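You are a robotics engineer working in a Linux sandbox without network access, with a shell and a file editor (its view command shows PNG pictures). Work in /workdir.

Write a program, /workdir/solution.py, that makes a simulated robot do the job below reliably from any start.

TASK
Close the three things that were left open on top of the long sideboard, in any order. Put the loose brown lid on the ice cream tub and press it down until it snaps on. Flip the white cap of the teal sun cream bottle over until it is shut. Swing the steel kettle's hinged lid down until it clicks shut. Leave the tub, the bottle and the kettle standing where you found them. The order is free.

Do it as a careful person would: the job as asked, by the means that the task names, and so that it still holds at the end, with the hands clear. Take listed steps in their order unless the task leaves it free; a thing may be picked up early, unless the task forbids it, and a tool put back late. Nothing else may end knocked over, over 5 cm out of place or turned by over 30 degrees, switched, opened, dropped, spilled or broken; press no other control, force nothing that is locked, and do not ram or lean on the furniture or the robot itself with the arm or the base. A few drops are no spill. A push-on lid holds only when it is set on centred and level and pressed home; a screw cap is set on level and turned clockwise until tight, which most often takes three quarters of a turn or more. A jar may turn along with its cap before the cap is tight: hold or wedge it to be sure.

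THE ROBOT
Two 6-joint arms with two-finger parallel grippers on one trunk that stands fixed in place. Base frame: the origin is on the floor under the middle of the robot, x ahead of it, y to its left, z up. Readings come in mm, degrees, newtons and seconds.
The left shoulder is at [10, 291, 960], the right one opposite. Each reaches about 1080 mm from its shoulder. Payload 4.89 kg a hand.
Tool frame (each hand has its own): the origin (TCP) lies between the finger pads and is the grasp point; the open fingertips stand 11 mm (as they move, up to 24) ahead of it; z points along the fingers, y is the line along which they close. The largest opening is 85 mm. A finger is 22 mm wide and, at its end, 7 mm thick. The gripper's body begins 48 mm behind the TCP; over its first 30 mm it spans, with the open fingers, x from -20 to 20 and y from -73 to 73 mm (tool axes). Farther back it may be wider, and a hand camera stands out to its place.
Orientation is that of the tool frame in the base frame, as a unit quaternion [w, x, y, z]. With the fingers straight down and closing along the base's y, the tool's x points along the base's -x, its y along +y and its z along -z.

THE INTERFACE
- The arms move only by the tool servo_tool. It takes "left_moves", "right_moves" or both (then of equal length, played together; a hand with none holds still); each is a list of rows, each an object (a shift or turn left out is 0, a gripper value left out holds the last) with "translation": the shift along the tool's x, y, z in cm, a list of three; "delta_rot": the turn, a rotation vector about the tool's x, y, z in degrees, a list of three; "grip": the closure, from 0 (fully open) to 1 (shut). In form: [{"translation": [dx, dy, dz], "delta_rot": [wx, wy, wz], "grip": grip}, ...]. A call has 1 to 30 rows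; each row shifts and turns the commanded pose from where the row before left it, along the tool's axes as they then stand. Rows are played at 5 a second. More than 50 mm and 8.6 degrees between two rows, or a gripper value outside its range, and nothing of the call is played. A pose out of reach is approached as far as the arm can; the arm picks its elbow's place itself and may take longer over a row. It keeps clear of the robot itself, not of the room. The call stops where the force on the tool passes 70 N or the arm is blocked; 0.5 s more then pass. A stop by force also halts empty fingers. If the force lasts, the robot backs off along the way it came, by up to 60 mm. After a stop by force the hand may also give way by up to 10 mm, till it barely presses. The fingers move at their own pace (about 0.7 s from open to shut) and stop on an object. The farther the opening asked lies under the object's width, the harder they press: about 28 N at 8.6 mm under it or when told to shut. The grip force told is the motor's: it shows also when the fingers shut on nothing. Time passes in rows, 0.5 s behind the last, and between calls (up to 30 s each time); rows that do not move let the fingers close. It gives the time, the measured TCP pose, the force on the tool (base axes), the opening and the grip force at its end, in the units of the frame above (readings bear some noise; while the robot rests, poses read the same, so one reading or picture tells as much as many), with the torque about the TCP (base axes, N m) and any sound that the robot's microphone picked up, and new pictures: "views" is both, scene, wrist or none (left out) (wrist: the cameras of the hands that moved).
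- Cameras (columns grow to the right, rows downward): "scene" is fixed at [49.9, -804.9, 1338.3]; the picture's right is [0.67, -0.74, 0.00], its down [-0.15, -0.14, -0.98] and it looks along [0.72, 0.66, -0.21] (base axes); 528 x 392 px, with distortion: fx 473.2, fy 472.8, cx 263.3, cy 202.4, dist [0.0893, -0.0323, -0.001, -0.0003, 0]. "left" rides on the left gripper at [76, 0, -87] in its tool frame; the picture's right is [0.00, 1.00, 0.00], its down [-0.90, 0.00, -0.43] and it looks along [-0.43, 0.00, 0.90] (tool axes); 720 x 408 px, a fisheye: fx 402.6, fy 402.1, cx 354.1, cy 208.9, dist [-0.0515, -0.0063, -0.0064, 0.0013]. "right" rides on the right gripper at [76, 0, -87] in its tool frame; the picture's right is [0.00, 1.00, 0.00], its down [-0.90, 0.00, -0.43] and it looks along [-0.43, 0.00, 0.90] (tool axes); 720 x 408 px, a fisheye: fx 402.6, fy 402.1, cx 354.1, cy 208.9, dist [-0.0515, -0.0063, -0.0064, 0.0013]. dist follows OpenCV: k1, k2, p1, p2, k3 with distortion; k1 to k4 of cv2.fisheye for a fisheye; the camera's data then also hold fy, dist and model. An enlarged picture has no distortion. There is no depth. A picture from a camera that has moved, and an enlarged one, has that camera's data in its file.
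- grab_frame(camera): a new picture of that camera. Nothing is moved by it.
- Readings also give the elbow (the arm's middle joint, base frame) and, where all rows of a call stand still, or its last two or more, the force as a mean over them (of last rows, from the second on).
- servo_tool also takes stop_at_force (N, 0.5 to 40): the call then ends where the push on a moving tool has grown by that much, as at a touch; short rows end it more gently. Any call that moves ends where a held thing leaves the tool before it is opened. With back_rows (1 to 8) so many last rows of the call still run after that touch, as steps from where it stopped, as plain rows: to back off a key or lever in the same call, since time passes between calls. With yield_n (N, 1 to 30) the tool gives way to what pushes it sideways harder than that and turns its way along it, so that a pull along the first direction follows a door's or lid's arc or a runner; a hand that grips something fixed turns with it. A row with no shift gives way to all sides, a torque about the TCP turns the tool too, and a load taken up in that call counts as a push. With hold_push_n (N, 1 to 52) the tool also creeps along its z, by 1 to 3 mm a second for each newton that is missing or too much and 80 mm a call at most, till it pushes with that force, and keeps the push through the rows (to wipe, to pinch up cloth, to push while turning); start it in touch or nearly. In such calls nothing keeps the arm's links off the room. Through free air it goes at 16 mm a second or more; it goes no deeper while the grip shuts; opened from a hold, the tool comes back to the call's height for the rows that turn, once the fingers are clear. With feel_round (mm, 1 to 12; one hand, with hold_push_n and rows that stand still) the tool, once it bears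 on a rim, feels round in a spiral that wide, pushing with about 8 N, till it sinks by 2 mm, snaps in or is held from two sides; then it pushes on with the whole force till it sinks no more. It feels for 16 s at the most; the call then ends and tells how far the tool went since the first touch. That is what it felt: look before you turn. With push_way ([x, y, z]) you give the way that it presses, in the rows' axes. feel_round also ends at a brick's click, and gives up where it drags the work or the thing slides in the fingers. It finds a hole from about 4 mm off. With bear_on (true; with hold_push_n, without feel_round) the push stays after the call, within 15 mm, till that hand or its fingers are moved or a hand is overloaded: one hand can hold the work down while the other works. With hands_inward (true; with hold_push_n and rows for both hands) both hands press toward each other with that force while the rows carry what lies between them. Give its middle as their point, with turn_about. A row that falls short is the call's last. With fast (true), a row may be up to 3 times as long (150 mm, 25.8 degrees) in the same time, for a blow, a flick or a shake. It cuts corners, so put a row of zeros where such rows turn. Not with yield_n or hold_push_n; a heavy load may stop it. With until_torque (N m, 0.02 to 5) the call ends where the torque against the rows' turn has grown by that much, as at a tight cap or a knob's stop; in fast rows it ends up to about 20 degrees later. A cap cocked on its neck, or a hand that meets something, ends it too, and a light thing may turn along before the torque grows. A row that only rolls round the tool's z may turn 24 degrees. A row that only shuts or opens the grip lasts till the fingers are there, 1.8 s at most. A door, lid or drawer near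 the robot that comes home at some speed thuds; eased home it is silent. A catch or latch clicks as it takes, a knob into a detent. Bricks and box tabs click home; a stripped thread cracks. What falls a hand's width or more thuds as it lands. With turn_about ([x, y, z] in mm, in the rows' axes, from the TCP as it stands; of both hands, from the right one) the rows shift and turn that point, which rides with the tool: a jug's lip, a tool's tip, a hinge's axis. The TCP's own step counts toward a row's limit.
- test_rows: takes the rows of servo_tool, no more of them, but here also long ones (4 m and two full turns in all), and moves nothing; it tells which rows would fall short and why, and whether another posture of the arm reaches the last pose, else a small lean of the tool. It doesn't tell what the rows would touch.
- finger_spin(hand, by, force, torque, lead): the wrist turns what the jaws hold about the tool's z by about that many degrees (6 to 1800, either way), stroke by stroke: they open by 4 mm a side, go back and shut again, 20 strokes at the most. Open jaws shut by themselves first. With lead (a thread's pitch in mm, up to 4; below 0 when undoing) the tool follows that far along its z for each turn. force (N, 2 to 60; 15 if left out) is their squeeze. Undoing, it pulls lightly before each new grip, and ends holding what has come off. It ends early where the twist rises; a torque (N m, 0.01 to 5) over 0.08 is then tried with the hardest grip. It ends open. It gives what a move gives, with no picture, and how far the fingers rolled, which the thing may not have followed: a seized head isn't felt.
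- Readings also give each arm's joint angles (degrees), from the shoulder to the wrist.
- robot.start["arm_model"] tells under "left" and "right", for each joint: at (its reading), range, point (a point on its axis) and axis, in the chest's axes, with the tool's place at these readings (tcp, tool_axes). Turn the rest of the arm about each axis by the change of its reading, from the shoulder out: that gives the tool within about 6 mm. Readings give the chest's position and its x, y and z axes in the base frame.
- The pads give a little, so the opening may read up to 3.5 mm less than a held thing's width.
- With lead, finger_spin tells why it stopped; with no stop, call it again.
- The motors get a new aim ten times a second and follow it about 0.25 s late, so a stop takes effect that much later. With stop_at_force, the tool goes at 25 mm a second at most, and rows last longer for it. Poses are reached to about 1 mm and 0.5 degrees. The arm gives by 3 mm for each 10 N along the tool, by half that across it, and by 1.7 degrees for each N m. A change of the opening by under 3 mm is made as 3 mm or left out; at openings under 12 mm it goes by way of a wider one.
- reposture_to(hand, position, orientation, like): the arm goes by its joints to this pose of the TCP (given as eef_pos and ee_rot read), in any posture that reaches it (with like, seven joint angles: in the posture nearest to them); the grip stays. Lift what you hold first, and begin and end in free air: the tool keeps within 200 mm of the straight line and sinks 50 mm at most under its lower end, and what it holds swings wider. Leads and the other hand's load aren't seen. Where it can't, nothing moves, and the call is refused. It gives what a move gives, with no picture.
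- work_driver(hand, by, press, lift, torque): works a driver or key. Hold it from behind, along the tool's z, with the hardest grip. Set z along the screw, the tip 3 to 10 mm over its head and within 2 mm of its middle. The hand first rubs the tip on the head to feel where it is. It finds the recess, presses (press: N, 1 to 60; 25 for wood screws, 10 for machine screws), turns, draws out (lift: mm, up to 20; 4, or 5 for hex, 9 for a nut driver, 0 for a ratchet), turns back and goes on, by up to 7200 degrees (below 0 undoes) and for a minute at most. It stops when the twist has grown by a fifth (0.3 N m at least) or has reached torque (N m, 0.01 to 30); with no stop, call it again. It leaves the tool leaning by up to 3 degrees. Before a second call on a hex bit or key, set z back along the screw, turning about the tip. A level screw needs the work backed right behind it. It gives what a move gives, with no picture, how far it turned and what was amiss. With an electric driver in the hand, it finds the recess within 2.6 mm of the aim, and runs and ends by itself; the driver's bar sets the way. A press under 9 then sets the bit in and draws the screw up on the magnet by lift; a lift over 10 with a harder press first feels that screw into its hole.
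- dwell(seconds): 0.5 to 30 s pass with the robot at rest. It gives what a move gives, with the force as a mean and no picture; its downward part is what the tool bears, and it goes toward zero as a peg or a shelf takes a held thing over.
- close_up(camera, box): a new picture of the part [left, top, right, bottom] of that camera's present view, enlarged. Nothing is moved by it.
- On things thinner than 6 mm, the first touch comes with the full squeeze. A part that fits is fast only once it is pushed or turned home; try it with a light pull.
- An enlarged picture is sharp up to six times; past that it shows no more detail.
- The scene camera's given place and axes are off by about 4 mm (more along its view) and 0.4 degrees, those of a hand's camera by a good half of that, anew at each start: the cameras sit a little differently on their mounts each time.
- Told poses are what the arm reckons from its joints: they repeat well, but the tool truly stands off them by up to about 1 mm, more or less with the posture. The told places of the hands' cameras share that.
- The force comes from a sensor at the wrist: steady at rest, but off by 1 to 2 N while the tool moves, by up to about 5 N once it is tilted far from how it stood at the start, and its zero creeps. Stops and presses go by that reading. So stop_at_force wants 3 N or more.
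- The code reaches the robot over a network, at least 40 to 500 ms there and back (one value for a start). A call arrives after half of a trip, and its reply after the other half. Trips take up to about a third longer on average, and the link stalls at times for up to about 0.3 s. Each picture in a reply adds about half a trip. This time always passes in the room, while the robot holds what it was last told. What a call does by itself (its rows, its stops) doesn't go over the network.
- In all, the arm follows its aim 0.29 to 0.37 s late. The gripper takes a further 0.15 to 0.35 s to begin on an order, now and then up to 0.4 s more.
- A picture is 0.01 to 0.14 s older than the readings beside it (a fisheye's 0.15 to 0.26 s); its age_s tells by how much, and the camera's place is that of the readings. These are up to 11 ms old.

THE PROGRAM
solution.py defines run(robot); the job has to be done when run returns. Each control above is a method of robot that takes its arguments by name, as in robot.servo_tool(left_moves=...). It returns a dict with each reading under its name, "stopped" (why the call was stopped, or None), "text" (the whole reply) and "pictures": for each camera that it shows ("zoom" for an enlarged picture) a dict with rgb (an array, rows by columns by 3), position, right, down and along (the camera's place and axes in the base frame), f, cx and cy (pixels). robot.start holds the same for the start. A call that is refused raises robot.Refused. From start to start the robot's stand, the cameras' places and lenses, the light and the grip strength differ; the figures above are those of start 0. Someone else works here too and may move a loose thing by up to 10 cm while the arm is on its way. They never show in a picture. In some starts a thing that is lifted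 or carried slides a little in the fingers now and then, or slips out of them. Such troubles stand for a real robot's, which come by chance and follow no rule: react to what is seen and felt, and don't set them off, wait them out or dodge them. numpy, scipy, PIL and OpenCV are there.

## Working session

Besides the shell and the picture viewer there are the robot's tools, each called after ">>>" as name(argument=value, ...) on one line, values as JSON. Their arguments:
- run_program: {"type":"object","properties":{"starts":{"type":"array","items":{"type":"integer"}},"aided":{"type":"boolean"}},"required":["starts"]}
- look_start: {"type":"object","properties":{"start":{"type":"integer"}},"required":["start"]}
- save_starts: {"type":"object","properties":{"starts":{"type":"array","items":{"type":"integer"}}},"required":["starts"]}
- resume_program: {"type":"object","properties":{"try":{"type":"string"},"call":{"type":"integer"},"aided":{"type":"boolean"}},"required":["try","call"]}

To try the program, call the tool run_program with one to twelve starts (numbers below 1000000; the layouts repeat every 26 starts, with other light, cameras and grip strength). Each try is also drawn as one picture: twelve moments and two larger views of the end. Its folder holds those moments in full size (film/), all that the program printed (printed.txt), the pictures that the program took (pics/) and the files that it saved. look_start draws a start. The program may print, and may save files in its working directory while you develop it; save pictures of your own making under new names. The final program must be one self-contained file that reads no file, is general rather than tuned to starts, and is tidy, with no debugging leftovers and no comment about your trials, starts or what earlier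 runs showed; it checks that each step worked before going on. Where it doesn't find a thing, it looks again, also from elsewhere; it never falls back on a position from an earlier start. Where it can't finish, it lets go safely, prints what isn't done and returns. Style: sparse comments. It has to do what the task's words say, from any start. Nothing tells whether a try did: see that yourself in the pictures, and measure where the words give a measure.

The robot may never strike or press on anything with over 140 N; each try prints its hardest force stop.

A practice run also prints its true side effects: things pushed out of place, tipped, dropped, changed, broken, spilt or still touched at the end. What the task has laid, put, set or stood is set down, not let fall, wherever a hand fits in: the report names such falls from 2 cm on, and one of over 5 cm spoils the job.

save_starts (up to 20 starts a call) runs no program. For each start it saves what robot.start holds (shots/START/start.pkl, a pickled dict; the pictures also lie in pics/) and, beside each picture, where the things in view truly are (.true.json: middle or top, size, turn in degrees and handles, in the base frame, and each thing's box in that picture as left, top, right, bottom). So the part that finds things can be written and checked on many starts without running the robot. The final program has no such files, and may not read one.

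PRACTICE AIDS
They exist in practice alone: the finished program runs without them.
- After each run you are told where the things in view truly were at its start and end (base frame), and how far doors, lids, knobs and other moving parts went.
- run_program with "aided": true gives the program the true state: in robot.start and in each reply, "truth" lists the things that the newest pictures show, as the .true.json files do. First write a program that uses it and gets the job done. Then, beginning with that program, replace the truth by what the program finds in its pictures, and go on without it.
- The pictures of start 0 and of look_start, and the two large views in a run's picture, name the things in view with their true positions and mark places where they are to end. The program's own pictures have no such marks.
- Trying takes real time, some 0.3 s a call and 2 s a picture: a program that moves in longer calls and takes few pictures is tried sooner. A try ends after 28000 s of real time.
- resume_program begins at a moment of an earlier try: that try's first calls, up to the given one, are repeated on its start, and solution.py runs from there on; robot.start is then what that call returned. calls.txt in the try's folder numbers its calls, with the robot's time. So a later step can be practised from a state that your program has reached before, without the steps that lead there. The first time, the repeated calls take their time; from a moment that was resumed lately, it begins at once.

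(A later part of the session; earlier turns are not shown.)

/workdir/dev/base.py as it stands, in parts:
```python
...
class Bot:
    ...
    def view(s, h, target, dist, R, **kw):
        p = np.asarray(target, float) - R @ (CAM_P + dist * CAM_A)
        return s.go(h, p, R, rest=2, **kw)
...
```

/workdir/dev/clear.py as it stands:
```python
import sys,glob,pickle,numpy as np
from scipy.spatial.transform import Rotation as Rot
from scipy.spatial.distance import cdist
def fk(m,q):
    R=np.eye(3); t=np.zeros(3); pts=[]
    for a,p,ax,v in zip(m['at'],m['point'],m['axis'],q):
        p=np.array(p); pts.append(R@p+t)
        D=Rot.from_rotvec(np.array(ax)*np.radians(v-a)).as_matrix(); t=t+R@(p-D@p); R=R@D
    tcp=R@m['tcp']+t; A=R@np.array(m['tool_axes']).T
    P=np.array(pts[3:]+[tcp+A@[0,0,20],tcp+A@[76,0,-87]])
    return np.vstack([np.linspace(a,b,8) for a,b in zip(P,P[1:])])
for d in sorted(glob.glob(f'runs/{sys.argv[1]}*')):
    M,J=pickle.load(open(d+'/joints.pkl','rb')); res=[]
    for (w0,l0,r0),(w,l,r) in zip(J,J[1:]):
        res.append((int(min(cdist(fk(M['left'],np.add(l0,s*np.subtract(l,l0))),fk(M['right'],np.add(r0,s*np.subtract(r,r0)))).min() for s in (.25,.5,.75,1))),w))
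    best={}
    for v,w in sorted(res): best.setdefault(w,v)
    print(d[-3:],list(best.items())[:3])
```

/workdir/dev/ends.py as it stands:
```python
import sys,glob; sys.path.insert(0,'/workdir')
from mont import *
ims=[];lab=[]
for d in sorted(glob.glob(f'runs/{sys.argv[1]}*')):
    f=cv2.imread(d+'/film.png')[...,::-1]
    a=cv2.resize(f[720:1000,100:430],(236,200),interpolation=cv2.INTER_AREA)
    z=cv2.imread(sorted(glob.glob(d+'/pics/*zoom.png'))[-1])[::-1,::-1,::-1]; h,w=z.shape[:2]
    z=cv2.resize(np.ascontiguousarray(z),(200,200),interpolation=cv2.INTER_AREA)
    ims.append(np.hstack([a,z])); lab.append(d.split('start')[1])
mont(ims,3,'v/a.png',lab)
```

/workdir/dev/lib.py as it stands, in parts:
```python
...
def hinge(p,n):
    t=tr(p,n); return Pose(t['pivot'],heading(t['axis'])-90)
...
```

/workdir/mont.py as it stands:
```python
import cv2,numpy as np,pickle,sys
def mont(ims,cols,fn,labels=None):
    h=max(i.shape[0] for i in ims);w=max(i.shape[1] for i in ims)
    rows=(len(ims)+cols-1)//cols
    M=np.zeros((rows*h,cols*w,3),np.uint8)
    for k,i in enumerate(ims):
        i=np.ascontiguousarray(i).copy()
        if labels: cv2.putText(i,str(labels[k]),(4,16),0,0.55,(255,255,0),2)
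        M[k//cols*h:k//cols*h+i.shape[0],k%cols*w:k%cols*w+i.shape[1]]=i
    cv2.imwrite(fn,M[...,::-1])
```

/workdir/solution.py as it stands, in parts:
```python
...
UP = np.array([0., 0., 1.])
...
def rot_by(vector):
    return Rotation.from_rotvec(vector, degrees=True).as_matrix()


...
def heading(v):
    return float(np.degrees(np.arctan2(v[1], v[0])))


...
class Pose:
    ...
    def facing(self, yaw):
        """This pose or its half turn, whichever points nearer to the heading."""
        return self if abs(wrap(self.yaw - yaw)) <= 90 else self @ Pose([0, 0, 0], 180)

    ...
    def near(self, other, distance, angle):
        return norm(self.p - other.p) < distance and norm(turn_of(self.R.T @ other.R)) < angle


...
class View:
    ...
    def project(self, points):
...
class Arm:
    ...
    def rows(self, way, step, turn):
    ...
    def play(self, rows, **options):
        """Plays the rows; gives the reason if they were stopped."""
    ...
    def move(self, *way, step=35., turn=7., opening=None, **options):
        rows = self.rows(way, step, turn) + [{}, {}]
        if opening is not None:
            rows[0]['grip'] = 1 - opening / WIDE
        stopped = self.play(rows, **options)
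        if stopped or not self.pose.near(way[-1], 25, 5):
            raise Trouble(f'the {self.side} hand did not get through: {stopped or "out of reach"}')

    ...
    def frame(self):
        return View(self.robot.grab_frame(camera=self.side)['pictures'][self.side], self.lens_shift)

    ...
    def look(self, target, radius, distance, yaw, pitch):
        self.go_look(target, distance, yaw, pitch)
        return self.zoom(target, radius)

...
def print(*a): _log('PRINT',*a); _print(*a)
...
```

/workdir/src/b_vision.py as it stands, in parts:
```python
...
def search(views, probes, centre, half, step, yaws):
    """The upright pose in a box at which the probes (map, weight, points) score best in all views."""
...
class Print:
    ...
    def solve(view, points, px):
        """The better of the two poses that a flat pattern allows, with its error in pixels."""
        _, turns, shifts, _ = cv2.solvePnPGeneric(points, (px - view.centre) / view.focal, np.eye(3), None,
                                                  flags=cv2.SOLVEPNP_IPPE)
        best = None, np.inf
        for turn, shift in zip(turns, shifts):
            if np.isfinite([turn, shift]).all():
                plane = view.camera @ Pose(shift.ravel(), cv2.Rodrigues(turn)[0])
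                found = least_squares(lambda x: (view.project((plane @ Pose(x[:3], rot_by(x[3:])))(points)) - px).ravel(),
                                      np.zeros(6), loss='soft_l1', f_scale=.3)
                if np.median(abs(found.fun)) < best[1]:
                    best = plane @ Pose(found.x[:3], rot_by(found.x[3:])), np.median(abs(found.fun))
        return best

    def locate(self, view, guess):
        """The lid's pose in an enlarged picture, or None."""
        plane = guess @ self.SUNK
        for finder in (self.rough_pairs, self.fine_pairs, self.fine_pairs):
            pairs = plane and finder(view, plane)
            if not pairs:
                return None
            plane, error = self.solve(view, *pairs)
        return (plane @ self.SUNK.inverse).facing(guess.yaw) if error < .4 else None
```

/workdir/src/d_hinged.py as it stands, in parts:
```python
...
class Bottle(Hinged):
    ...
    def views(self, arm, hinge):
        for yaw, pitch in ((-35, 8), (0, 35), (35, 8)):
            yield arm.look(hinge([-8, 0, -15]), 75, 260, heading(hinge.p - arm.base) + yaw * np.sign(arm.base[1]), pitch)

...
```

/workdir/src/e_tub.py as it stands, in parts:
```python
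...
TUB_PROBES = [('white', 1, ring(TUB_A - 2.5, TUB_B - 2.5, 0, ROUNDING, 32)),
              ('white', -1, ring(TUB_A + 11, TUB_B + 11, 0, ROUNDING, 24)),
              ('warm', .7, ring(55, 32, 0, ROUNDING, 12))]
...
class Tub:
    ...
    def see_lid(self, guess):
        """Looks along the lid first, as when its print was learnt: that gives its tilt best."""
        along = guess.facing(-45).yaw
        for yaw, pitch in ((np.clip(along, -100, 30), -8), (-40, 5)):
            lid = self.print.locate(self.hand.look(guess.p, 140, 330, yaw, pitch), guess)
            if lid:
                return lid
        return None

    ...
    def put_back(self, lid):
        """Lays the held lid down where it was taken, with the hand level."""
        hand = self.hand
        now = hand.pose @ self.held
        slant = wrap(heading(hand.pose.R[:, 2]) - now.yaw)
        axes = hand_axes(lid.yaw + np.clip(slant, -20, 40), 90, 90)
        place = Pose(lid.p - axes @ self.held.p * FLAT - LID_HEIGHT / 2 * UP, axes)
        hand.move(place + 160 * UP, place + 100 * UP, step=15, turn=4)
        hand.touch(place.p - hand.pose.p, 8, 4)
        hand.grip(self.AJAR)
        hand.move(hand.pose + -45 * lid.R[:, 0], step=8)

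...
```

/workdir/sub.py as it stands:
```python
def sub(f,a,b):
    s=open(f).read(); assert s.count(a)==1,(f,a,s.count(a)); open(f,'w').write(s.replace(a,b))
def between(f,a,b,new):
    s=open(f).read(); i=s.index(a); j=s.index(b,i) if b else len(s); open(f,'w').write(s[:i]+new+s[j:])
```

>>> run_program(starts=[149,155,156,146], aided=true)

```text
start 149: the program ran to its end; ended at 486 s after 263 calls; force stops 0; side effects: none; picture: runs/027_start149/film.png
truly, at the start (base frame, mm): ice cream tub middle [687.0, 294.0, 839.0], turned -85.0 degrees; flip cap middle [707.0, 146.0, 948.0], turned to 130.0 degrees (shut 0.0, open 130.0); kettle lid middle [865.0, -228.0, 1069.0], turned to 81.8 degrees (shut 0.0, open 82.0)
truly, at the end (base frame, mm): ice cream tub middle [686.0, 297.0, 839.0], turned -85.0 degrees; flip cap middle [680.0, 143.0, 938.0], turned to -0.0 degrees (shut 0.0, open 130.0); kettle lid middle [870.0, -278.0, 1012.0], turned to -0.0 degrees (shut 0.0, open 82.0); lid middle [686.0, 297.0, 883.0], turned 95.0 degrees
truly, parts that move: flip cap turns from 0 (shut) to 130 (open) degrees: 130 at the start, -0 to 130 on the way, -0 at the end; kettle lid turns from 0 (shut) to 82 (open) degrees: 81.8 at the start, -0 to 81.8 on the way, -0 at the end; kettle switch turns from 0 (shut) to 14 (open) degrees: 0 at the start, 0 to 0 on the way, 0 at the end; china drawer slides from 0 (shut) to 303 (open) mm: 0 at the start, 0 to 0 on the way, 0 at the end
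offset [-24.  -5.   0.]
the kettle: it is no longer where it was seen
offset [-41.  34.   0.]
the sun cream bottle: it is no longer where it was seen
the ice cream tub: forced
All three are closed.

start 155: the program ran to its end; ended at 467 s after 262 calls; force stops 0; side effects: none; picture: runs/027_start155/film.png
truly, at the start (base frame, mm): ice cream tub middle [729.0, 293.0, 839.0], turned -85.0 degrees; flip cap middle [748.0, 144.0, 948.0], turned to 130.0 degrees (shut 0.0, open 130.0); kettle lid middle [905.0, -231.0, 1069.0], turned to 81.8 degrees (shut 0.0, open 82.0)
truly, at the end (base frame, mm): ice cream tub middle [730.0, 293.0, 839.0], turned -85.0 degrees; flip cap middle [722.0, 142.0, 938.0], turned to -0.0 degrees (shut 0.0, open 130.0); kettle lid middle [909.0, -280.0, 1012.0], turned to -0.0 degrees (shut 0.0, open 82.0)
truly, parts that move: flip cap turns from 0 (shut) to 130 (open) degrees: 130 at the start, -0 to 130 on the way, -0 at the end; kettle lid turns from 0 (shut) to 82 (open) degrees: 81.8 at the start, -0 to 81.8 on the way, -0 at the end; kettle switch turns from 0 (shut) to 14 (open) degrees: 0 at the start, 0 to 0 on the way, 0 at the end; china drawer slides from 0 (shut) to 303 (open) mm: 0 at the start, 0 to 0 on the way, 0 at the end
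offset [-16.  36.   0.]
the kettle: it is no longer where it was seen
offset [  8. -52.   0.]
the sun cream bottle: it is no longer where it was seen
the ice cream tub: forced
All three are closed.

start 156: the program ran to its end; ended at 401 s after 251 calls; force stops 0; side effects: none; picture: runs/027_start156/film.png
truly, at the start (base frame, mm): ice cream tub middle [791.0, 83.0, 839.0], turned -97.0 degrees; flip cap middle [779.0, -67.0, 948.0], turned to 130.0 degrees (shut 0.0, open 130.0); kettle lid middle [855.0, -466.0, 1069.0], turned to 81.8 degrees (shut 0.0, open 82.0)
truly, at the end (base frame, mm): ice cream tub middle [792.0, 82.0, 839.0], turned -97.0 degrees; flip cap middle [753.0, -64.0, 938.0], turned to -0.0 degrees (shut 0.0, open 130.0); kettle lid middle [849.0, -515.0, 1012.0], turned to -0.0 degrees (shut 0.0, open 82.0)
truly, parts that move: flip cap turns from 0 (shut) to 130 (open) degrees: 130 at the start, -0 to 130 on the way, -0 at the end; kettle lid turns from 0 (shut) to 82 (open) degrees: 81.8 at the start, -0 to 81.8 on the way, -0 at the end; kettle switch turns from 0 (shut) to 14 (open) degrees: 0 at the start, 0 to 0 on the way, 0 at the end; china drawer slides from 0 (shut) to 303 (open) mm: 0 at the start, 0 to 0 on the way, 0 at the end
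offset [-18.  60.   0.]
the kettle: it is no longer where it was seen
offset [-14. -34.   0.]
the sun cream bottle: it is no longer where it was seen
the ice cream tub: forced
All three are closed.

start 146: the program ran to its end; ended at 405 s after 249 calls; force stops 0; side effects: none; picture: runs/027_start146/film.png
truly, at the start (base frame, mm): ice cream tub middle [711.0, 116.0, 839.0], turned -96.0 degrees; flip cap middle [702.0, -34.0, 948.0], turned to 130.0 degrees (shut 0.0, open 130.0); kettle lid middle [786.0, -432.0, 1069.0], turned to 81.8 degrees (shut 0.0, open 82.0)
truly, at the end (base frame, mm): ice cream tub middle [712.0, 115.0, 839.0], turned -96.0 degrees; flip cap middle [676.0, -32.0, 938.0], turned to 0.0 degrees (shut 0.0, open 130.0); kettle lid middle [781.0, -481.0, 1012.0], turned to -0.0 degrees (shut 0.0, open 82.0)
truly, parts that move: flip cap turns from 0 (shut) to 130 (open) degrees: 130 at the start, 0 to 130 on the way, 0 at the end; kettle lid turns from 0 (shut) to 82 (open) degrees: 81.8 at the start, -0 to 81.8 on the way, -0 at the end; kettle switch turns from 0 (shut) to 14 (open) degrees: 0 at the start, 0 to 0 on the way, 0 at the end; china drawer slides from 0 (shut) to 303 (open) mm: 0 at the start, 0 to 0 on the way, 0 at the end
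offset [-42. -30.   0.]
the kettle: it is no longer where it was seen
offset [-21.  19.   0.]
the sun cream bottle: it is no longer where it was seen
the ice cream tub: forced
All three are closed.
```

```bash
cd /workdir; python3 dev/clear.py 027 | tr -d "'" | cut -d')' -f1 | tr '\n' ' '; cat src/*.py > solution.py; awk 'length>120{print FILENAME":"FNR": "$0}' src/*.py; python3 - <<'E'
import ast,re
s=open('/workdir/solution.py').read(); t=ast.parse(s); names=set()
for n in ast.walk(t):
    if isinstance(n,(ast.FunctionDef,ast.ClassDef)): names.add(n.name)
    if isinstance(n,ast.Name) and isinstance(n.ctx,ast.Store): names.add(n.id)
    if isinstance(n,ast.arg): names.add(n.arg)
    if isinstance(n,ast.alias): names.add(n.asname or n.name)
print([n for n in names if len(re.findall(r'\b'+n+r'\b',s))<2])
print([k for k in re.findall(r"^ +'(\w+)': ",s,re.M) if s.count("'"+k+"'")<2])
E
grep -n '#' solution.py | cut -c1-170; grep -n -i 'open(\|truth\|pickle\|import' solution.py; wc -l solution.py
```

```text
146 [(carry/bring_over/go_look/move, 255 149 [(carry/bring_over/go_look/move, 200 155 [(carry/bring_over/go_look/move, 204 156 [(carry/bring_over/go_look/move, 252 src/b_vision.py:155:                 found = least_squares(lambda x: (view.project((plane @ Pose(x[:3], rot_by(x[3:])))(points)) - px).ravel(),
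src/d_hinged.py:59:     STATIONS = [(560, -260, 1200, -15, 38), (520, -150, 1230, -30, 40), (540, -260, 1150, -25, 50), (560, -80, 1200, 0, 38)]
src/d_hinged.py:86:             guesses = [search(views, probes, near.p, (20, 20, 12), 4, [near.yaw + turn])[0] for turn in range(-16, 17, 8)]
src/d_hinged.py:132:             yield arm.look(hinge([-8, 0, -15]), 75, 260, heading(hinge.p - arm.base) + yaw * np.sign(arm.base[1]), pitch)
src/e_tub.py:180:             guess = search([self.eye.frame()], TUB_PROBES, self.tub.p, (160, 160, 0), 3, range(0, 180, 4))[0].facing(-90)
['__matmul__', '__call__', '__add__']
[]
20:# ---------------------------------------------------------------- geometry
110:# ---------------------------------------------------------------- pictures
171:Fit = namedtuple('Fit', 'pose match lens_shift')  # match: the share of each part's outline that is seen
340:# ---------------------------------------------------------------- the arms
343:TIP, OPEN_TIP = 24., 10.7  # how far the shut and the open fingertips stand ahead of the TCP
347:    # Where, and between which joint angles, the left arm changes from fingers down to fingers level.
484:# ---------------------------------------------------------------- the kettle and the bottle
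485:# Their origins lie on their hinges, and a shut lid points along -x.
486:# Parts are (map, points of a convex body); probes are (map, weight, points).
494:    SHUT = 15.  # a lid that has clicked is seen at no more than this angle
596:    # Where the leading edge of the fingertips goes: (behind, above) the hinge.
642:# ---------------------------------------------------------------- the tub
643:# The lid's and the tub's origins lie in the middle of their tops, x along their length.
646:SEATED = 4.7  # the top of the loosely seated lid over the rim
656:# The front edge of the black top; the tops of the white doors reach 20 mm beyond it.
665:    INSET = 31.  # the lid's middle behind the edge when it is taken
666:    CARRY = 70.  # over the rim, so that the lid clears it even if it sags
892:                # The skirt rides on the rim at the lid's high side, so the tub lies that way.
900:# ---------------------------------------------------------------- the job
2:from collections import namedtuple
3:from functools import cached_property
4:from itertools import chain
6:import cv2
7:import numpy as np
8:from scipy.ndimage import gaussian_filter1d
9:from scipy.optimize import least_squares
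10:from scipy.spatial.transform import Rotation
930 solution.py
```

```bash
cd /workdir; cat > ed.py <<'E'
from sub import *
f='src/b_vision.py'
between(f,"        best = None, np.inf\n","    def locate(","""
        def gaps(x, plane):
            return (view.project((plane @ Pose(x[:3], rot_by(x[3:])))(points)) - px).ravel()

        best = None, np.inf
        for turn, shift in zip(turns, shifts):
            if np.isfinite([turn, shift]).all():
                plane = view.camera @ Pose(shift.ravel(), cv2.Rodrigues(turn)[0])
                found = least_squares(gaps, np.zeros(6), args=(plane,), loss='soft_l1', f_scale=.3)
                if np.median(abs(found.fun)) < best[1]:
                    best = plane @ Pose(found.x[:3], rot_by(found.x[3:])), np.median(abs(found.fun))
        return best

""")
f='src/d_hinged.py'
sub(f,"(540, -260, 1150, -25, 50), (560, -80","(540, -260, 1150, -25, 50),\n                (560, -80")
sub(f,"[near.yaw + turn])[0] for turn","[near.yaw + turn])[0]\n                       for turn")
sub(f,"""        for yaw, pitch in ((-35, 8), (0, 35), (35, 8)):
            yield arm.look(hinge([-8, 0, -15]), 75, 260, heading(hinge.p - arm.base) + yaw""","""        straight = heading(hinge.p - arm.base)
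        for yaw, pitch in ((-35, 8), (0, 35), (35, 8)):
            yield arm.look(hinge([-8, 0, -15]), 75, 260, straight + yaw""")
sub(f,"  # a lid that has clicked is seen at no more than this angle","  # the largest angle at which a lid that has clicked counts as shut")
f='src/e_tub.py'
sub(f,"""            guess = search([self.eye.frame()], TUB_PROBES, self.tub.p, (160, 160, 0), 3, range(0, 180, 4))[0].facing(-90)
""","""            guess, _ = search([self.eye.frame()], TUB_PROBES, self.tub.p, (160, 160, 0), 3, range(-180, 0, 4))
""")
sub(f,"hand.move(place + 160 * UP, place + 100 * UP, step=15, turn=4)","hand.play(hand.rows([place + 160 * UP, place + 100 * UP], 15, 4) + [{}, {}])")
sub(f,'''"""Looks along the lid first, as when its print was learnt: that gives its tilt best."""''','''"""The lid's pose near the guess, or None. The first look is along the lid, as when its print was learnt."""''')
E
python3 ed.py; cat src/*.py > solution.py; python3 -c "import solution"; awk 'length>120' solution.py; sed -n '/def solve/,/def locate/p' solution.py | head -12; tail -32 solution.py; md5sum solution.py
```

```text
    def solve(view, points, px):
        """The better of the two poses that a flat pattern allows, with its error in pixels."""
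        _, turns, shifts, _ = cv2.solvePnPGeneric(points, (px - view.centre) / view.focal, np.eye(3), None,
                                                  flags=cv2.SOLVEPNP_IPPE)

        def gaps(x, plane):
            return (view.project((plane @ Pose(x[:3], rot_by(x[3:])))(points)) - px).ravel()

        best = None, np.inf
        for turn, shift in zip(turns, shifts):
            if np.isfinite([turn, shift]).all():
                plane = view.camera @ Pose(shift.ravel(), cv2.Rodrigues(turn)[0])

# ---------------------------------------------------------------- the job

def attempt(robot, name, step):
    try:
        step()
        return True
    except (Trouble, robot.Refused, cv2.error, ValueError) as trouble:
        print(f'{name}: {trouble}')
        return False


def run(robot):
    sounds = []
    left, right = Arm(robot, 'left', sounds), Arm(robot, 'right', sounds)

    def clear_hands():
        for arm in (right, left):
            attempt(robot, f'the {arm.side} arm', arm.go_home)

    clear_hands()
    left_open = []
    for thing in (Kettle(left, right), Bottle(left, right), Tub(left, right)):
        sounds.clear()
        for _ in range(4):
            closed = attempt(robot, thing.NAME, thing.close)
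            clear_hands()
            if closed:
                break
        else:
            left_open.append(thing.NAME)
    print('Not closed: ' + ', '.join(left_open) if left_open else 'All three are closed.')
cd0676e4ebf13808f12bcc0e531934d7  solution.py
```

>>> run_program(starts=[5001,5003,5005,5007,5009,5011,5013,5015,5017,5019,5021,5023])

```text
start 5001: the program ran to its end; ended at 293 s after 160 calls; force stops 0; side effects: none; picture: runs/028_start5001/film.png
truly, at the start (base frame, mm): ice cream tub middle [761.0, 216.0, 839.0], turned -88.0 degrees; flip cap middle [772.0, 66.0, 948.0], turned to 130.0 degrees (shut 0.0, open 130.0); kettle lid middle [908.0, -316.0, 1069.0], turned to 81.8 degrees (shut 0.0, open 82.0)
truly, at the end (base frame, mm): ice cream tub middle [761.0, 216.0, 839.0], turned -88.0 degrees; flip cap middle [745.0, 66.0, 938.0], turned to -0.0 degrees (shut 0.0, open 130.0); kettle lid middle [909.0, -366.0, 1012.0], turned to -0.0 degrees (shut 0.0, open 82.0)
truly, parts that move: flip cap turns from 0 (shut) to 130 (open) degrees: 130 at the start, -0 to 130 on the way, -0 at the end; kettle lid turns from 0 (shut) to 82 (open) degrees: 81.8 at the start, -0 to 81.8 on the way, -0 at the end; kettle switch turns from 0 (shut) to 14 (open) degrees: 0 at the start, 0 to 0 on the way, 0 at the end; china drawer slides from 0 (shut) to 303 (open) mm: 0 at the start, 0 to 0 on the way, 0 at the end
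All three are closed.

start 5003: the program ran to its end; ended at 281 s after 163 calls; force stops 0; side effects: none; picture: runs/028_start5003/film.png
truly, at the start (base frame, mm): ice cream tub middle [714.0, 164.0, 839.0], turned -93.0 degrees; flip cap middle [710.0, 14.0, 948.0], turned to 130.0 degrees (shut 0.0, open 130.0); kettle lid middle [810.0, -380.0, 1069.0], turned to 81.8 degrees (shut 0.0, open 82.0)
truly, at the end (base frame, mm): ice cream tub middle [714.0, 164.0, 839.0], turned -94.0 degrees; flip cap middle [684.0, 15.0, 938.0], turned to -0.0 degrees (shut 0.0, open 130.0); kettle lid middle [807.0, -429.0, 1012.0], turned to -0.0 degrees (shut 0.0, open 82.0)
truly, parts that move: flip cap turns from 0 (shut) to 130 (open) degrees: 130 at the start, -0 to 130 on the way, -0 at the end; kettle lid turns from 0 (shut) to 82 (open) degrees: 81.8 at the start, -0 to 81.8 on the way, -0 at the end; kettle switch turns from 0 (shut) to 14 (open) degrees: 0 at the start, 0 to 0 on the way, 0 at the end; china drawer slides from 0 (shut) to 303 (open) mm: 0 at the start, 0 to 0 on the way, 0 at the end
All three are closed.

start 5005: the program ran to its end; ended at 267 s after 161 calls; force stops 0; side effects: none; picture: runs/028_start5005/film.png
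truly, at the start (base frame, mm): ice cream tub middle [743.0, 148.0, 839.0], turned -93.0 degrees; flip cap middle [741.0, -2.0, 948.0], turned to 130.0 degrees (shut 0.0, open 130.0); kettle lid middle [843.0, -395.0, 1069.0], turned to 81.8 degrees (shut 0.0, open 82.0)
truly, at the end (base frame, mm): ice cream tub middle [743.0, 148.0, 839.0], turned -93.0 degrees; flip cap middle [714.0, -1.0, 938.0], turned to -0.0 degrees (shut 0.0, open 130.0); kettle lid middle [840.0, -445.0, 1012.0], turned to -0.0 degrees (shut 0.0, open 82.0)
truly, parts that move: flip cap turns from 0 (shut) to 130 (open) degrees: 130 at the start, -0 to 130 on the way, -0 at the end; kettle lid turns from 0 (shut) to 82 (open) degrees: 81.8 at the start, -0 to 81.8 on the way, -0 at the end; kettle switch turns from 0 (shut) to 14 (open) degrees: 0 at the start, 0 to 0 on the way, 0 at the end; china drawer slides from 0 (shut) to 303 (open) mm: 0 at the start, 0 to 0 on the way, 0 at the end
All three are closed.

start 5007: the program ran to its end; ended at 297 s after 159 calls; force stops 0; side effects: none; picture: runs/028_start5007/film.png
truly, at the start (base frame, mm): ice cream tub middle [755.0, 231.0, 839.0], turned -86.0 degrees; flip cap middle [772.0, 81.0, 948.0], turned to 130.0 degrees (shut 0.0, open 130.0); kettle lid middle [924.0, -295.0, 1069.0], turned to 81.8 degrees (shut 0.0, open 82.0)
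truly, at the end (base frame, mm): ice cream tub middle [755.0, 231.0, 839.0], turned -86.0 degrees; flip cap middle [745.0, 79.0, 938.0], turned to -0.0 degrees (shut 0.0, open 130.0); kettle lid middle [928.0, -345.0, 1012.0], turned to -0.0 degrees (shut 0.0, open 82.0)
truly, parts that move: flip cap turns from 0 (shut) to 130 (open) degrees: 130 at the start, -0 to 130 on the way, -0 at the end; kettle lid turns from 0 (shut) to 82 (open) degrees: 81.8 at the start, -0 to 81.8 on the way, -0 at the end; kettle switch turns from 0 (shut) to 14 (open) degrees: 0 at the start, 0 to 0 on the way, 0 at the end; china drawer slides from 0 (shut) to 303 (open) mm: 0 at the start, 0 to 0 on the way, 0 at the end
All three are closed.

start 5009: the program ran to its end; ended at 317 s after 166 calls; force stops 0; side effects: none; picture: runs/028_start5009/film.png
truly, at the start (base frame, mm): ice cream tub middle [713.0, 165.0, 839.0], turned -94.0 degrees; flip cap middle [708.0, 15.0, 948.0], turned to 130.0 degrees (shut 0.0, open 130.0); kettle lid middle [803.0, -380.0, 1069.0], turned to 81.8 degrees (shut 0.0, open 82.0)
truly, at the end (base frame, mm): ice cream tub middle [713.0, 165.0, 839.0], turned -94.0 degrees; flip cap middle [682.0, 17.0, 938.0], turned to -0.0 degrees (shut 0.0, open 130.0); kettle lid middle [799.0, -429.0, 1012.0], turned to -0.0 degrees (shut 0.0, open 82.0)
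truly, parts that move: flip cap turns from 0 (shut) to 130 (open) degrees: 130 at the start, -0 to 130 on the way, -0 at the end; kettle lid turns from 0 (shut) to 82 (open) degrees: 81.8 at the start, -0 to 81.8 on the way, -0 at the end; kettle switch turns from 0 (shut) to 14 (open) degrees: 0 at the start, 0 to 0 on the way, 0 at the end; china drawer slides from 0 (shut) to 303 (open) mm: 0 at the start, 0 to 0 on the way, 0 at the end
All three are closed.

start 5011: the program ran to its end; ended at 259 s after 163 calls; force stops 0; side effects: none; picture: runs/028_start5011/film.png
truly, at the start (base frame, mm): ice cream tub middle [687.0, 294.0, 839.0], turned -85.0 degrees; flip cap middle [707.0, 146.0, 948.0], turned to 130.0 degrees (shut 0.0, open 130.0); kettle lid middle [865.0, -228.0, 1069.0], turned to 81.8 degrees (shut 0.0, open 82.0)
truly, at the end (base frame, mm): ice cream tub middle [687.0, 294.0, 839.0], turned -85.0 degrees; flip cap middle [680.0, 143.0, 938.0], turned to -0.0 degrees (shut 0.0, open 130.0); kettle lid middle [870.0, -278.0, 1012.0], turned to -0.0 degrees (shut 0.0, open 82.0); lid middle [687.0, 294.0, 883.0], turned 95.0 degrees
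truly, parts that move: flip cap turns from 0 (shut) to 130 (open) degrees: 130 at the start, -0 to 130 on the way, -0 at the end; kettle lid turns from 0 (shut) to 82 (open) degrees: 81.8 at the start, -0 to 81.8 on the way, -0 at the end; kettle switch turns from 0 (shut) to 14 (open) degrees: 0 at the start, 0 to 0 on the way, 0 at the end; china drawer slides from 0 (shut) to 303 (open) mm: 0 at the start, 0 to 0 on the way, 0 at the end
All three are closed.

start 5013: the program ran to its end; ended at 270 s after 155 calls; force stops 0; side effects: none; picture: runs/028_start5013/film.png
truly, at the start (base frame, mm): ice cream tub middle [743.0, 238.0, 839.0], turned -90.0 degrees; flip cap middle [750.0, 88.0, 948.0], turned to 130.0 degrees (shut 0.0, open 130.0); kettle lid middle [874.0, -298.0, 1069.0], turned to 81.8 degrees (shut 0.0, open 82.0)
truly, at the end (base frame, mm): ice cream tub middle [744.0, 239.0, 839.0], turned -90.0 degrees; flip cap middle [723.0, 88.0, 938.0], turned to -0.0 degrees (shut 0.0, open 130.0); kettle lid middle [874.0, -348.0, 1012.0], turned to -0.0 degrees (shut 0.0, open 82.0)
truly, parts that move: flip cap turns from 0 (shut) to 130 (open) degrees: 130 at the start, -0 to 130 on the way, -0 at the end; kettle lid turns from 0 (shut) to 82 (open) degrees: 81.8 at the start, -0 to 81.8 on the way, -0 at the end; kettle switch turns from 0 (shut) to 14 (open) degrees: 0 at the start, 0 to 0 on the way, 0 at the end; china drawer slides from 0 (shut) to 303 (open) mm: 0 at the start, 0 to 0 on the way, 0 at the end
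All three are closed.

start 5015: the program ran to its end; ended at 251 s after 160 calls; force stops 0; side effects: none; picture: runs/028_start5015/film.png
truly, at the start (base frame, mm): ice cream tub middle [732.0, 217.0, 839.0], turned -89.0 degrees; flip cap middle [740.0, 67.0, 948.0], turned to 130.0 degrees (shut 0.0, open 130.0); kettle lid middle [869.0, -318.0, 1069.0], turned to 81.8 degrees (shut 0.0, open 82.0)
truly, at the end (base frame, mm): ice cream tub middle [732.0, 217.0, 839.0], turned -89.0 degrees; flip cap middle [713.0, 67.0, 938.0], turned to -0.0 degrees (shut 0.0, open 130.0); kettle lid middle [870.0, -367.0, 1012.0], turned to -0.0 degrees (shut 0.0, open 82.0)
truly, parts that move: flip cap turns from 0 (shut) to 130 (open) degrees: 130 at the start, -0 to 130 on the way, -0 at the end; kettle lid turns from 0 (shut) to 82 (open) degrees: 81.8 at the start, -0 to 81.8 on the way, -0 at the end; kettle switch turns from 0 (shut) to 14 (open) degrees: 0 at the start, 0 to 0 on the way, 0 at the end; china drawer slides from 0 (shut) to 303 (open) mm: 0 at the start, 0 to 0 on the way, 0 at the end
All three are closed.

start 5017: the program ran to its end; ended at 264 s after 157 calls; force stops 0; side effects: none; picture: runs/028_start5017/film.png
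truly, at the start (base frame, mm): ice cream tub middle [729.0, 293.0, 839.0], turned -85.0 degrees; flip cap middle [748.0, 144.0, 948.0], turned to 130.0 degrees (shut 0.0, open 130.0); kettle lid middle [905.0, -231.0, 1069.0], turned to 81.8 degrees (shut 0.0, open 82.0)
truly, at the end (base frame, mm): ice cream tub middle [729.0, 293.0, 839.0], turned -85.0 degrees; flip cap middle [722.0, 142.0, 938.0], turned to -0.0 degrees (shut 0.0, open 130.0); kettle lid middle [909.0, -280.0, 1012.0], turned to -0.0 degrees (shut 0.0, open 82.0)
truly, parts that move: flip cap turns from 0 (shut) to 130 (open) degrees: 130 at the start, -0 to 130 on the way, -0 at the end; kettle lid turns from 0 (shut) to 82 (open) degrees: 81.8 at the start, -0 to 81.8 on the way, -0 at the end; kettle switch turns from 0 (shut) to 14 (open) degrees: 0 at the start, 0 to 0 on the way, 0 at the end; china drawer slides from 0 (shut) to 303 (open) mm: 0 at the start, 0 to 0 on the way, 0 at the end
All three are closed.

start 5019: the program ran to its end; ended at 311 s after 158 calls; force stops 0; side effects: none; picture: runs/028_start5019/film.png
truly, at the start (base frame, mm): ice cream tub middle [697.0, 270.0, 839.0], turned -84.0 degrees; flip cap middle [719.0, 122.0, 948.0], turned to 130.0 degrees (shut 0.0, open 130.0); kettle lid middle [883.0, -250.0, 1069.0], turned to 81.8 degrees (shut 0.0, open 82.0)
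truly, at the end (base frame, mm): ice cream tub middle [697.0, 270.0, 839.0], turned -84.0 degrees; flip cap middle [693.0, 119.0, 938.0], turned to -0.0 degrees (shut 0.0, open 130.0); kettle lid middle [889.0, -299.0, 1012.0], turned to -0.0 degrees (shut 0.0, open 82.0); lid middle [697.0, 270.0, 883.0], turned 97.0 degrees
truly, parts that move: flip cap turns from 0 (shut) to 130 (open) degrees: 130 at the start, -0 to 130 on the way, -0 at the end; kettle lid turns from 0 (shut) to 82 (open) degrees: 81.8 at the start, -0 to 81.8 on the way, -0 at the end; kettle switch turns from 0 (shut) to 14 (open) degrees: 0 at the start, 0 to 0 on the way, 0 at the end; china drawer slides from 0 (shut) to 303 (open) mm: 0 at the start, 0 to 0 on the way, 0 at the end
All three are closed.

start 5021: the program ran to its end; ended at 322 s after 160 calls; force stops 0; side effects: none; picture: runs/028_start5021/film.png
truly, at the start (base frame, mm): ice cream tub middle [747.0, 264.0, 839.0], turned -84.0 degrees; flip cap middle [768.0, 115.0, 948.0], turned to 130.0 degrees (shut 0.0, open 130.0); kettle lid middle [931.0, -257.0, 1069.0], turned to 81.8 degrees (shut 0.0, open 82.0)
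truly, at the end (base frame, mm): ice cream tub middle [748.0, 264.0, 839.0], turned -84.0 degrees; flip cap middle [742.0, 113.0, 938.0], turned to -0.0 degrees (shut 0.0, open 130.0); kettle lid middle [936.0, -306.0, 1012.0], turned to -0.0 degrees (shut 0.0, open 82.0)
truly, parts that move: flip cap turns from 0 (shut) to 130 (open) degrees: 130 at the start, -0 to 130 on the way, -0 at the end; kettle lid turns from 0 (shut) to 82 (open) degrees: 81.8 at the start, -0 to 81.8 on the way, -0 at the end; kettle switch turns from 0 (shut) to 14 (open) degrees: 0 at the start, 0 to 0 on the way, 0 at the end; china drawer slides from 0 (shut) to 303 (open) mm: 0 at the start, 0 to 0 on the way, 0 at the end
All three are closed.

start 5023: the program ran to its end; ended at 261 s after 156 calls; force stops 0; side effects: none; picture: runs/028_start5023/film.png
truly, at the start (base frame, mm): ice cream tub middle [734.0, 247.0, 839.0], turned -87.0 degrees; flip cap middle [747.0, 98.0, 948.0], turned to 130.0 degrees (shut 0.0, open 130.0); kettle lid middle [890.0, -282.0, 1069.0], turned to 81.8 degrees (shut 0.0, open 82.0)
truly, at the end (base frame, mm): ice cream tub middle [734.0, 247.0, 839.0], turned -87.0 degrees; flip cap middle [721.0, 96.0, 938.0], turned to -0.0 degrees (shut 0.0, open 130.0); kettle lid middle [892.0, -332.0, 1012.0], turned to -0.0 degrees (shut 0.0, open 82.0)
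truly, parts that move: flip cap turns from 0 (shut) to 130 (open) degrees: 130 at the start, -0 to 130 on the way, -0 at the end; kettle lid turns from 0 (shut) to 82 (open) degrees: 81.8 at the start, -0 to 81.8 on the way, -0 at the end; kettle switch turns from 0 (shut) to 14 (open) degrees: 0 at the start, 0 to 0 on the way, 0 at the end; china drawer slides from 0 (shut) to 303 (open) mm: 0 at the start, 0 to 0 on the way, 0 at the end
All three are closed.
```

```bash
cd /workdir; python3 dev/ends.py 028; ls runs/028_start5001/pics | tail -24 | tr '\n' ' '; cat $(ls runs/028_start5001/pics/*.json | tail -1) | tr -d ' \n' | cut -c1-400
```

```text
120_left.json 120_left.png 123_zoom.json 123_zoom.png 131_zoom.json 131_zoom.png 143_zoom.json 143_zoom.png 148_zoom.json 148_zoom.png 154_zoom.json 154_zoom.png 157_zoom.json 157_zoom.png 158_zoom.json 158_zoom.png 162_zoom.json 162_zoom.png 176_zoom.json 176_zoom.png 178_zoom.json 178_zoom.png 191_zoom.json 191_zoom.png {"position":[756.1,315.8,1202.8],"right":[0.9991,0.0413,0.0003],"down":[0.0394,-0.9539,0.2974],"along":[0.0125,-0.2972,-0.9548],"f":788.4,"cx":362.9,"cy":359.5,"age_s":0.19}
```

View /workdir/v/a.png

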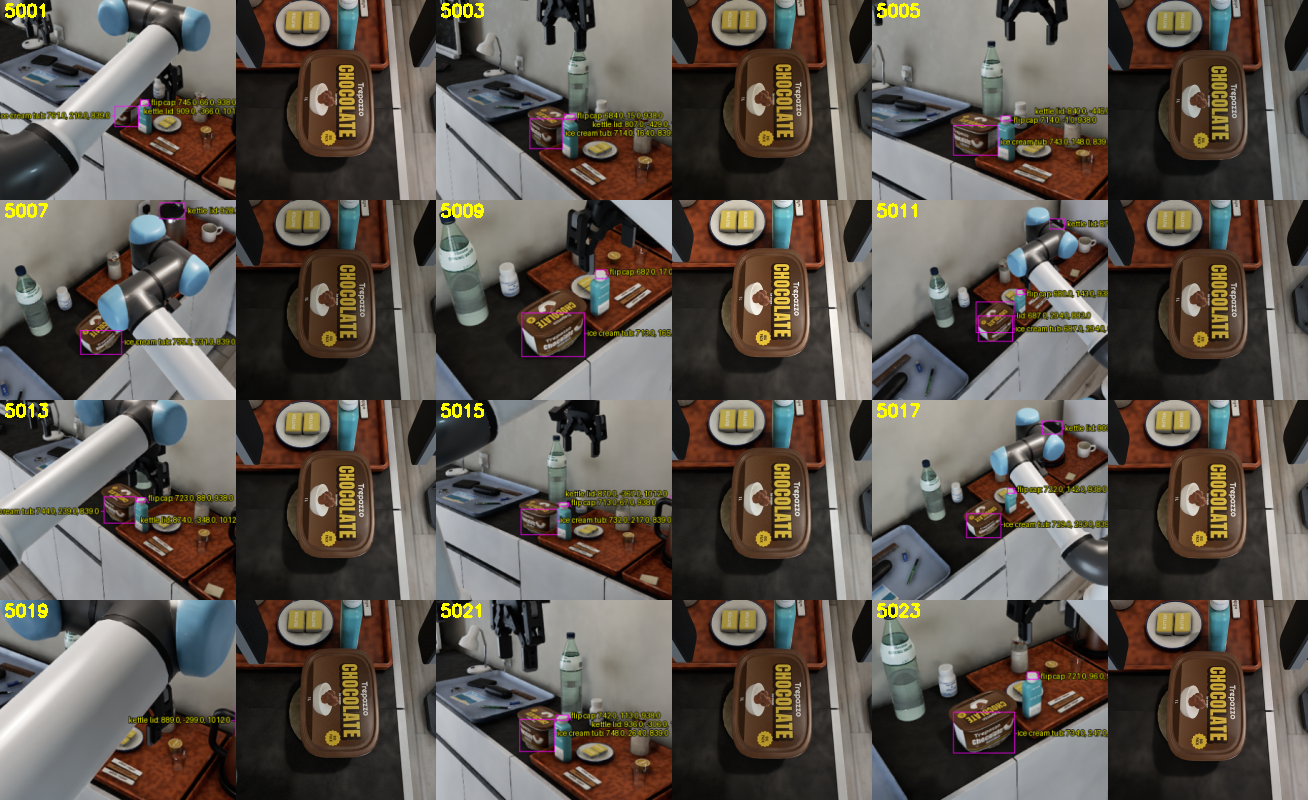

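```bash
cd /workdir && md5sum solution.py && cat src/*.py | md5sum && wc -l solution.py && grep -n "open(\|pickle\|truth\|imwrite\|np.save\|np.load" solution.py; grep -n "#" solution.py | head -60
```

```text
cd0676e4ebf13808f12bcc0e531934d7  solution.py
cd0676e4ebf13808f12bcc0e531934d7  -
936 solution.py
20:# ---------------------------------------------------------------- geometry
110:# ---------------------------------------------------------------- pictures
171:Fit = namedtuple('Fit', 'pose match lens_shift')  # match: the share of each part's outline that is seen
343:# ---------------------------------------------------------------- the arms
346:TIP, OPEN_TIP = 24., 10.7  # how far the shut and the open fingertips stand ahead of the TCP
350:    # Where, and between which joint angles, the left arm changes from fingers down to fingers level.
487:# ---------------------------------------------------------------- the kettle and the bottle
488:# Their origins lie on their hinges, and a shut lid points along -x.
489:# Parts are (map, points of a convex body); probes are (map, weight, points).
497:    SHUT = 15.  # the largest angle at which a lid that has clicked counts as shut
601:    # Where the leading edge of the fingertips goes: (behind, above) the hinge.
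648:# ---------------------------------------------------------------- the tub
649:# The lid's and the tub's origins lie in the middle of their tops, x along their length.
652:SEATED = 4.7  # the top of the loosely seated lid over the rim
662:# The front edge of the black top; the tops of the white doors reach 20 mm beyond it.
671:    INSET = 31.  # the lid's middle behind the edge when it is taken
672:    CARRY = 70.  # over the rim, so that the lid clears it even if it sags
898:                # The skirt rides on the rim at the lid's high side, so the tub lies that way.
906:# ---------------------------------------------------------------- the job
```

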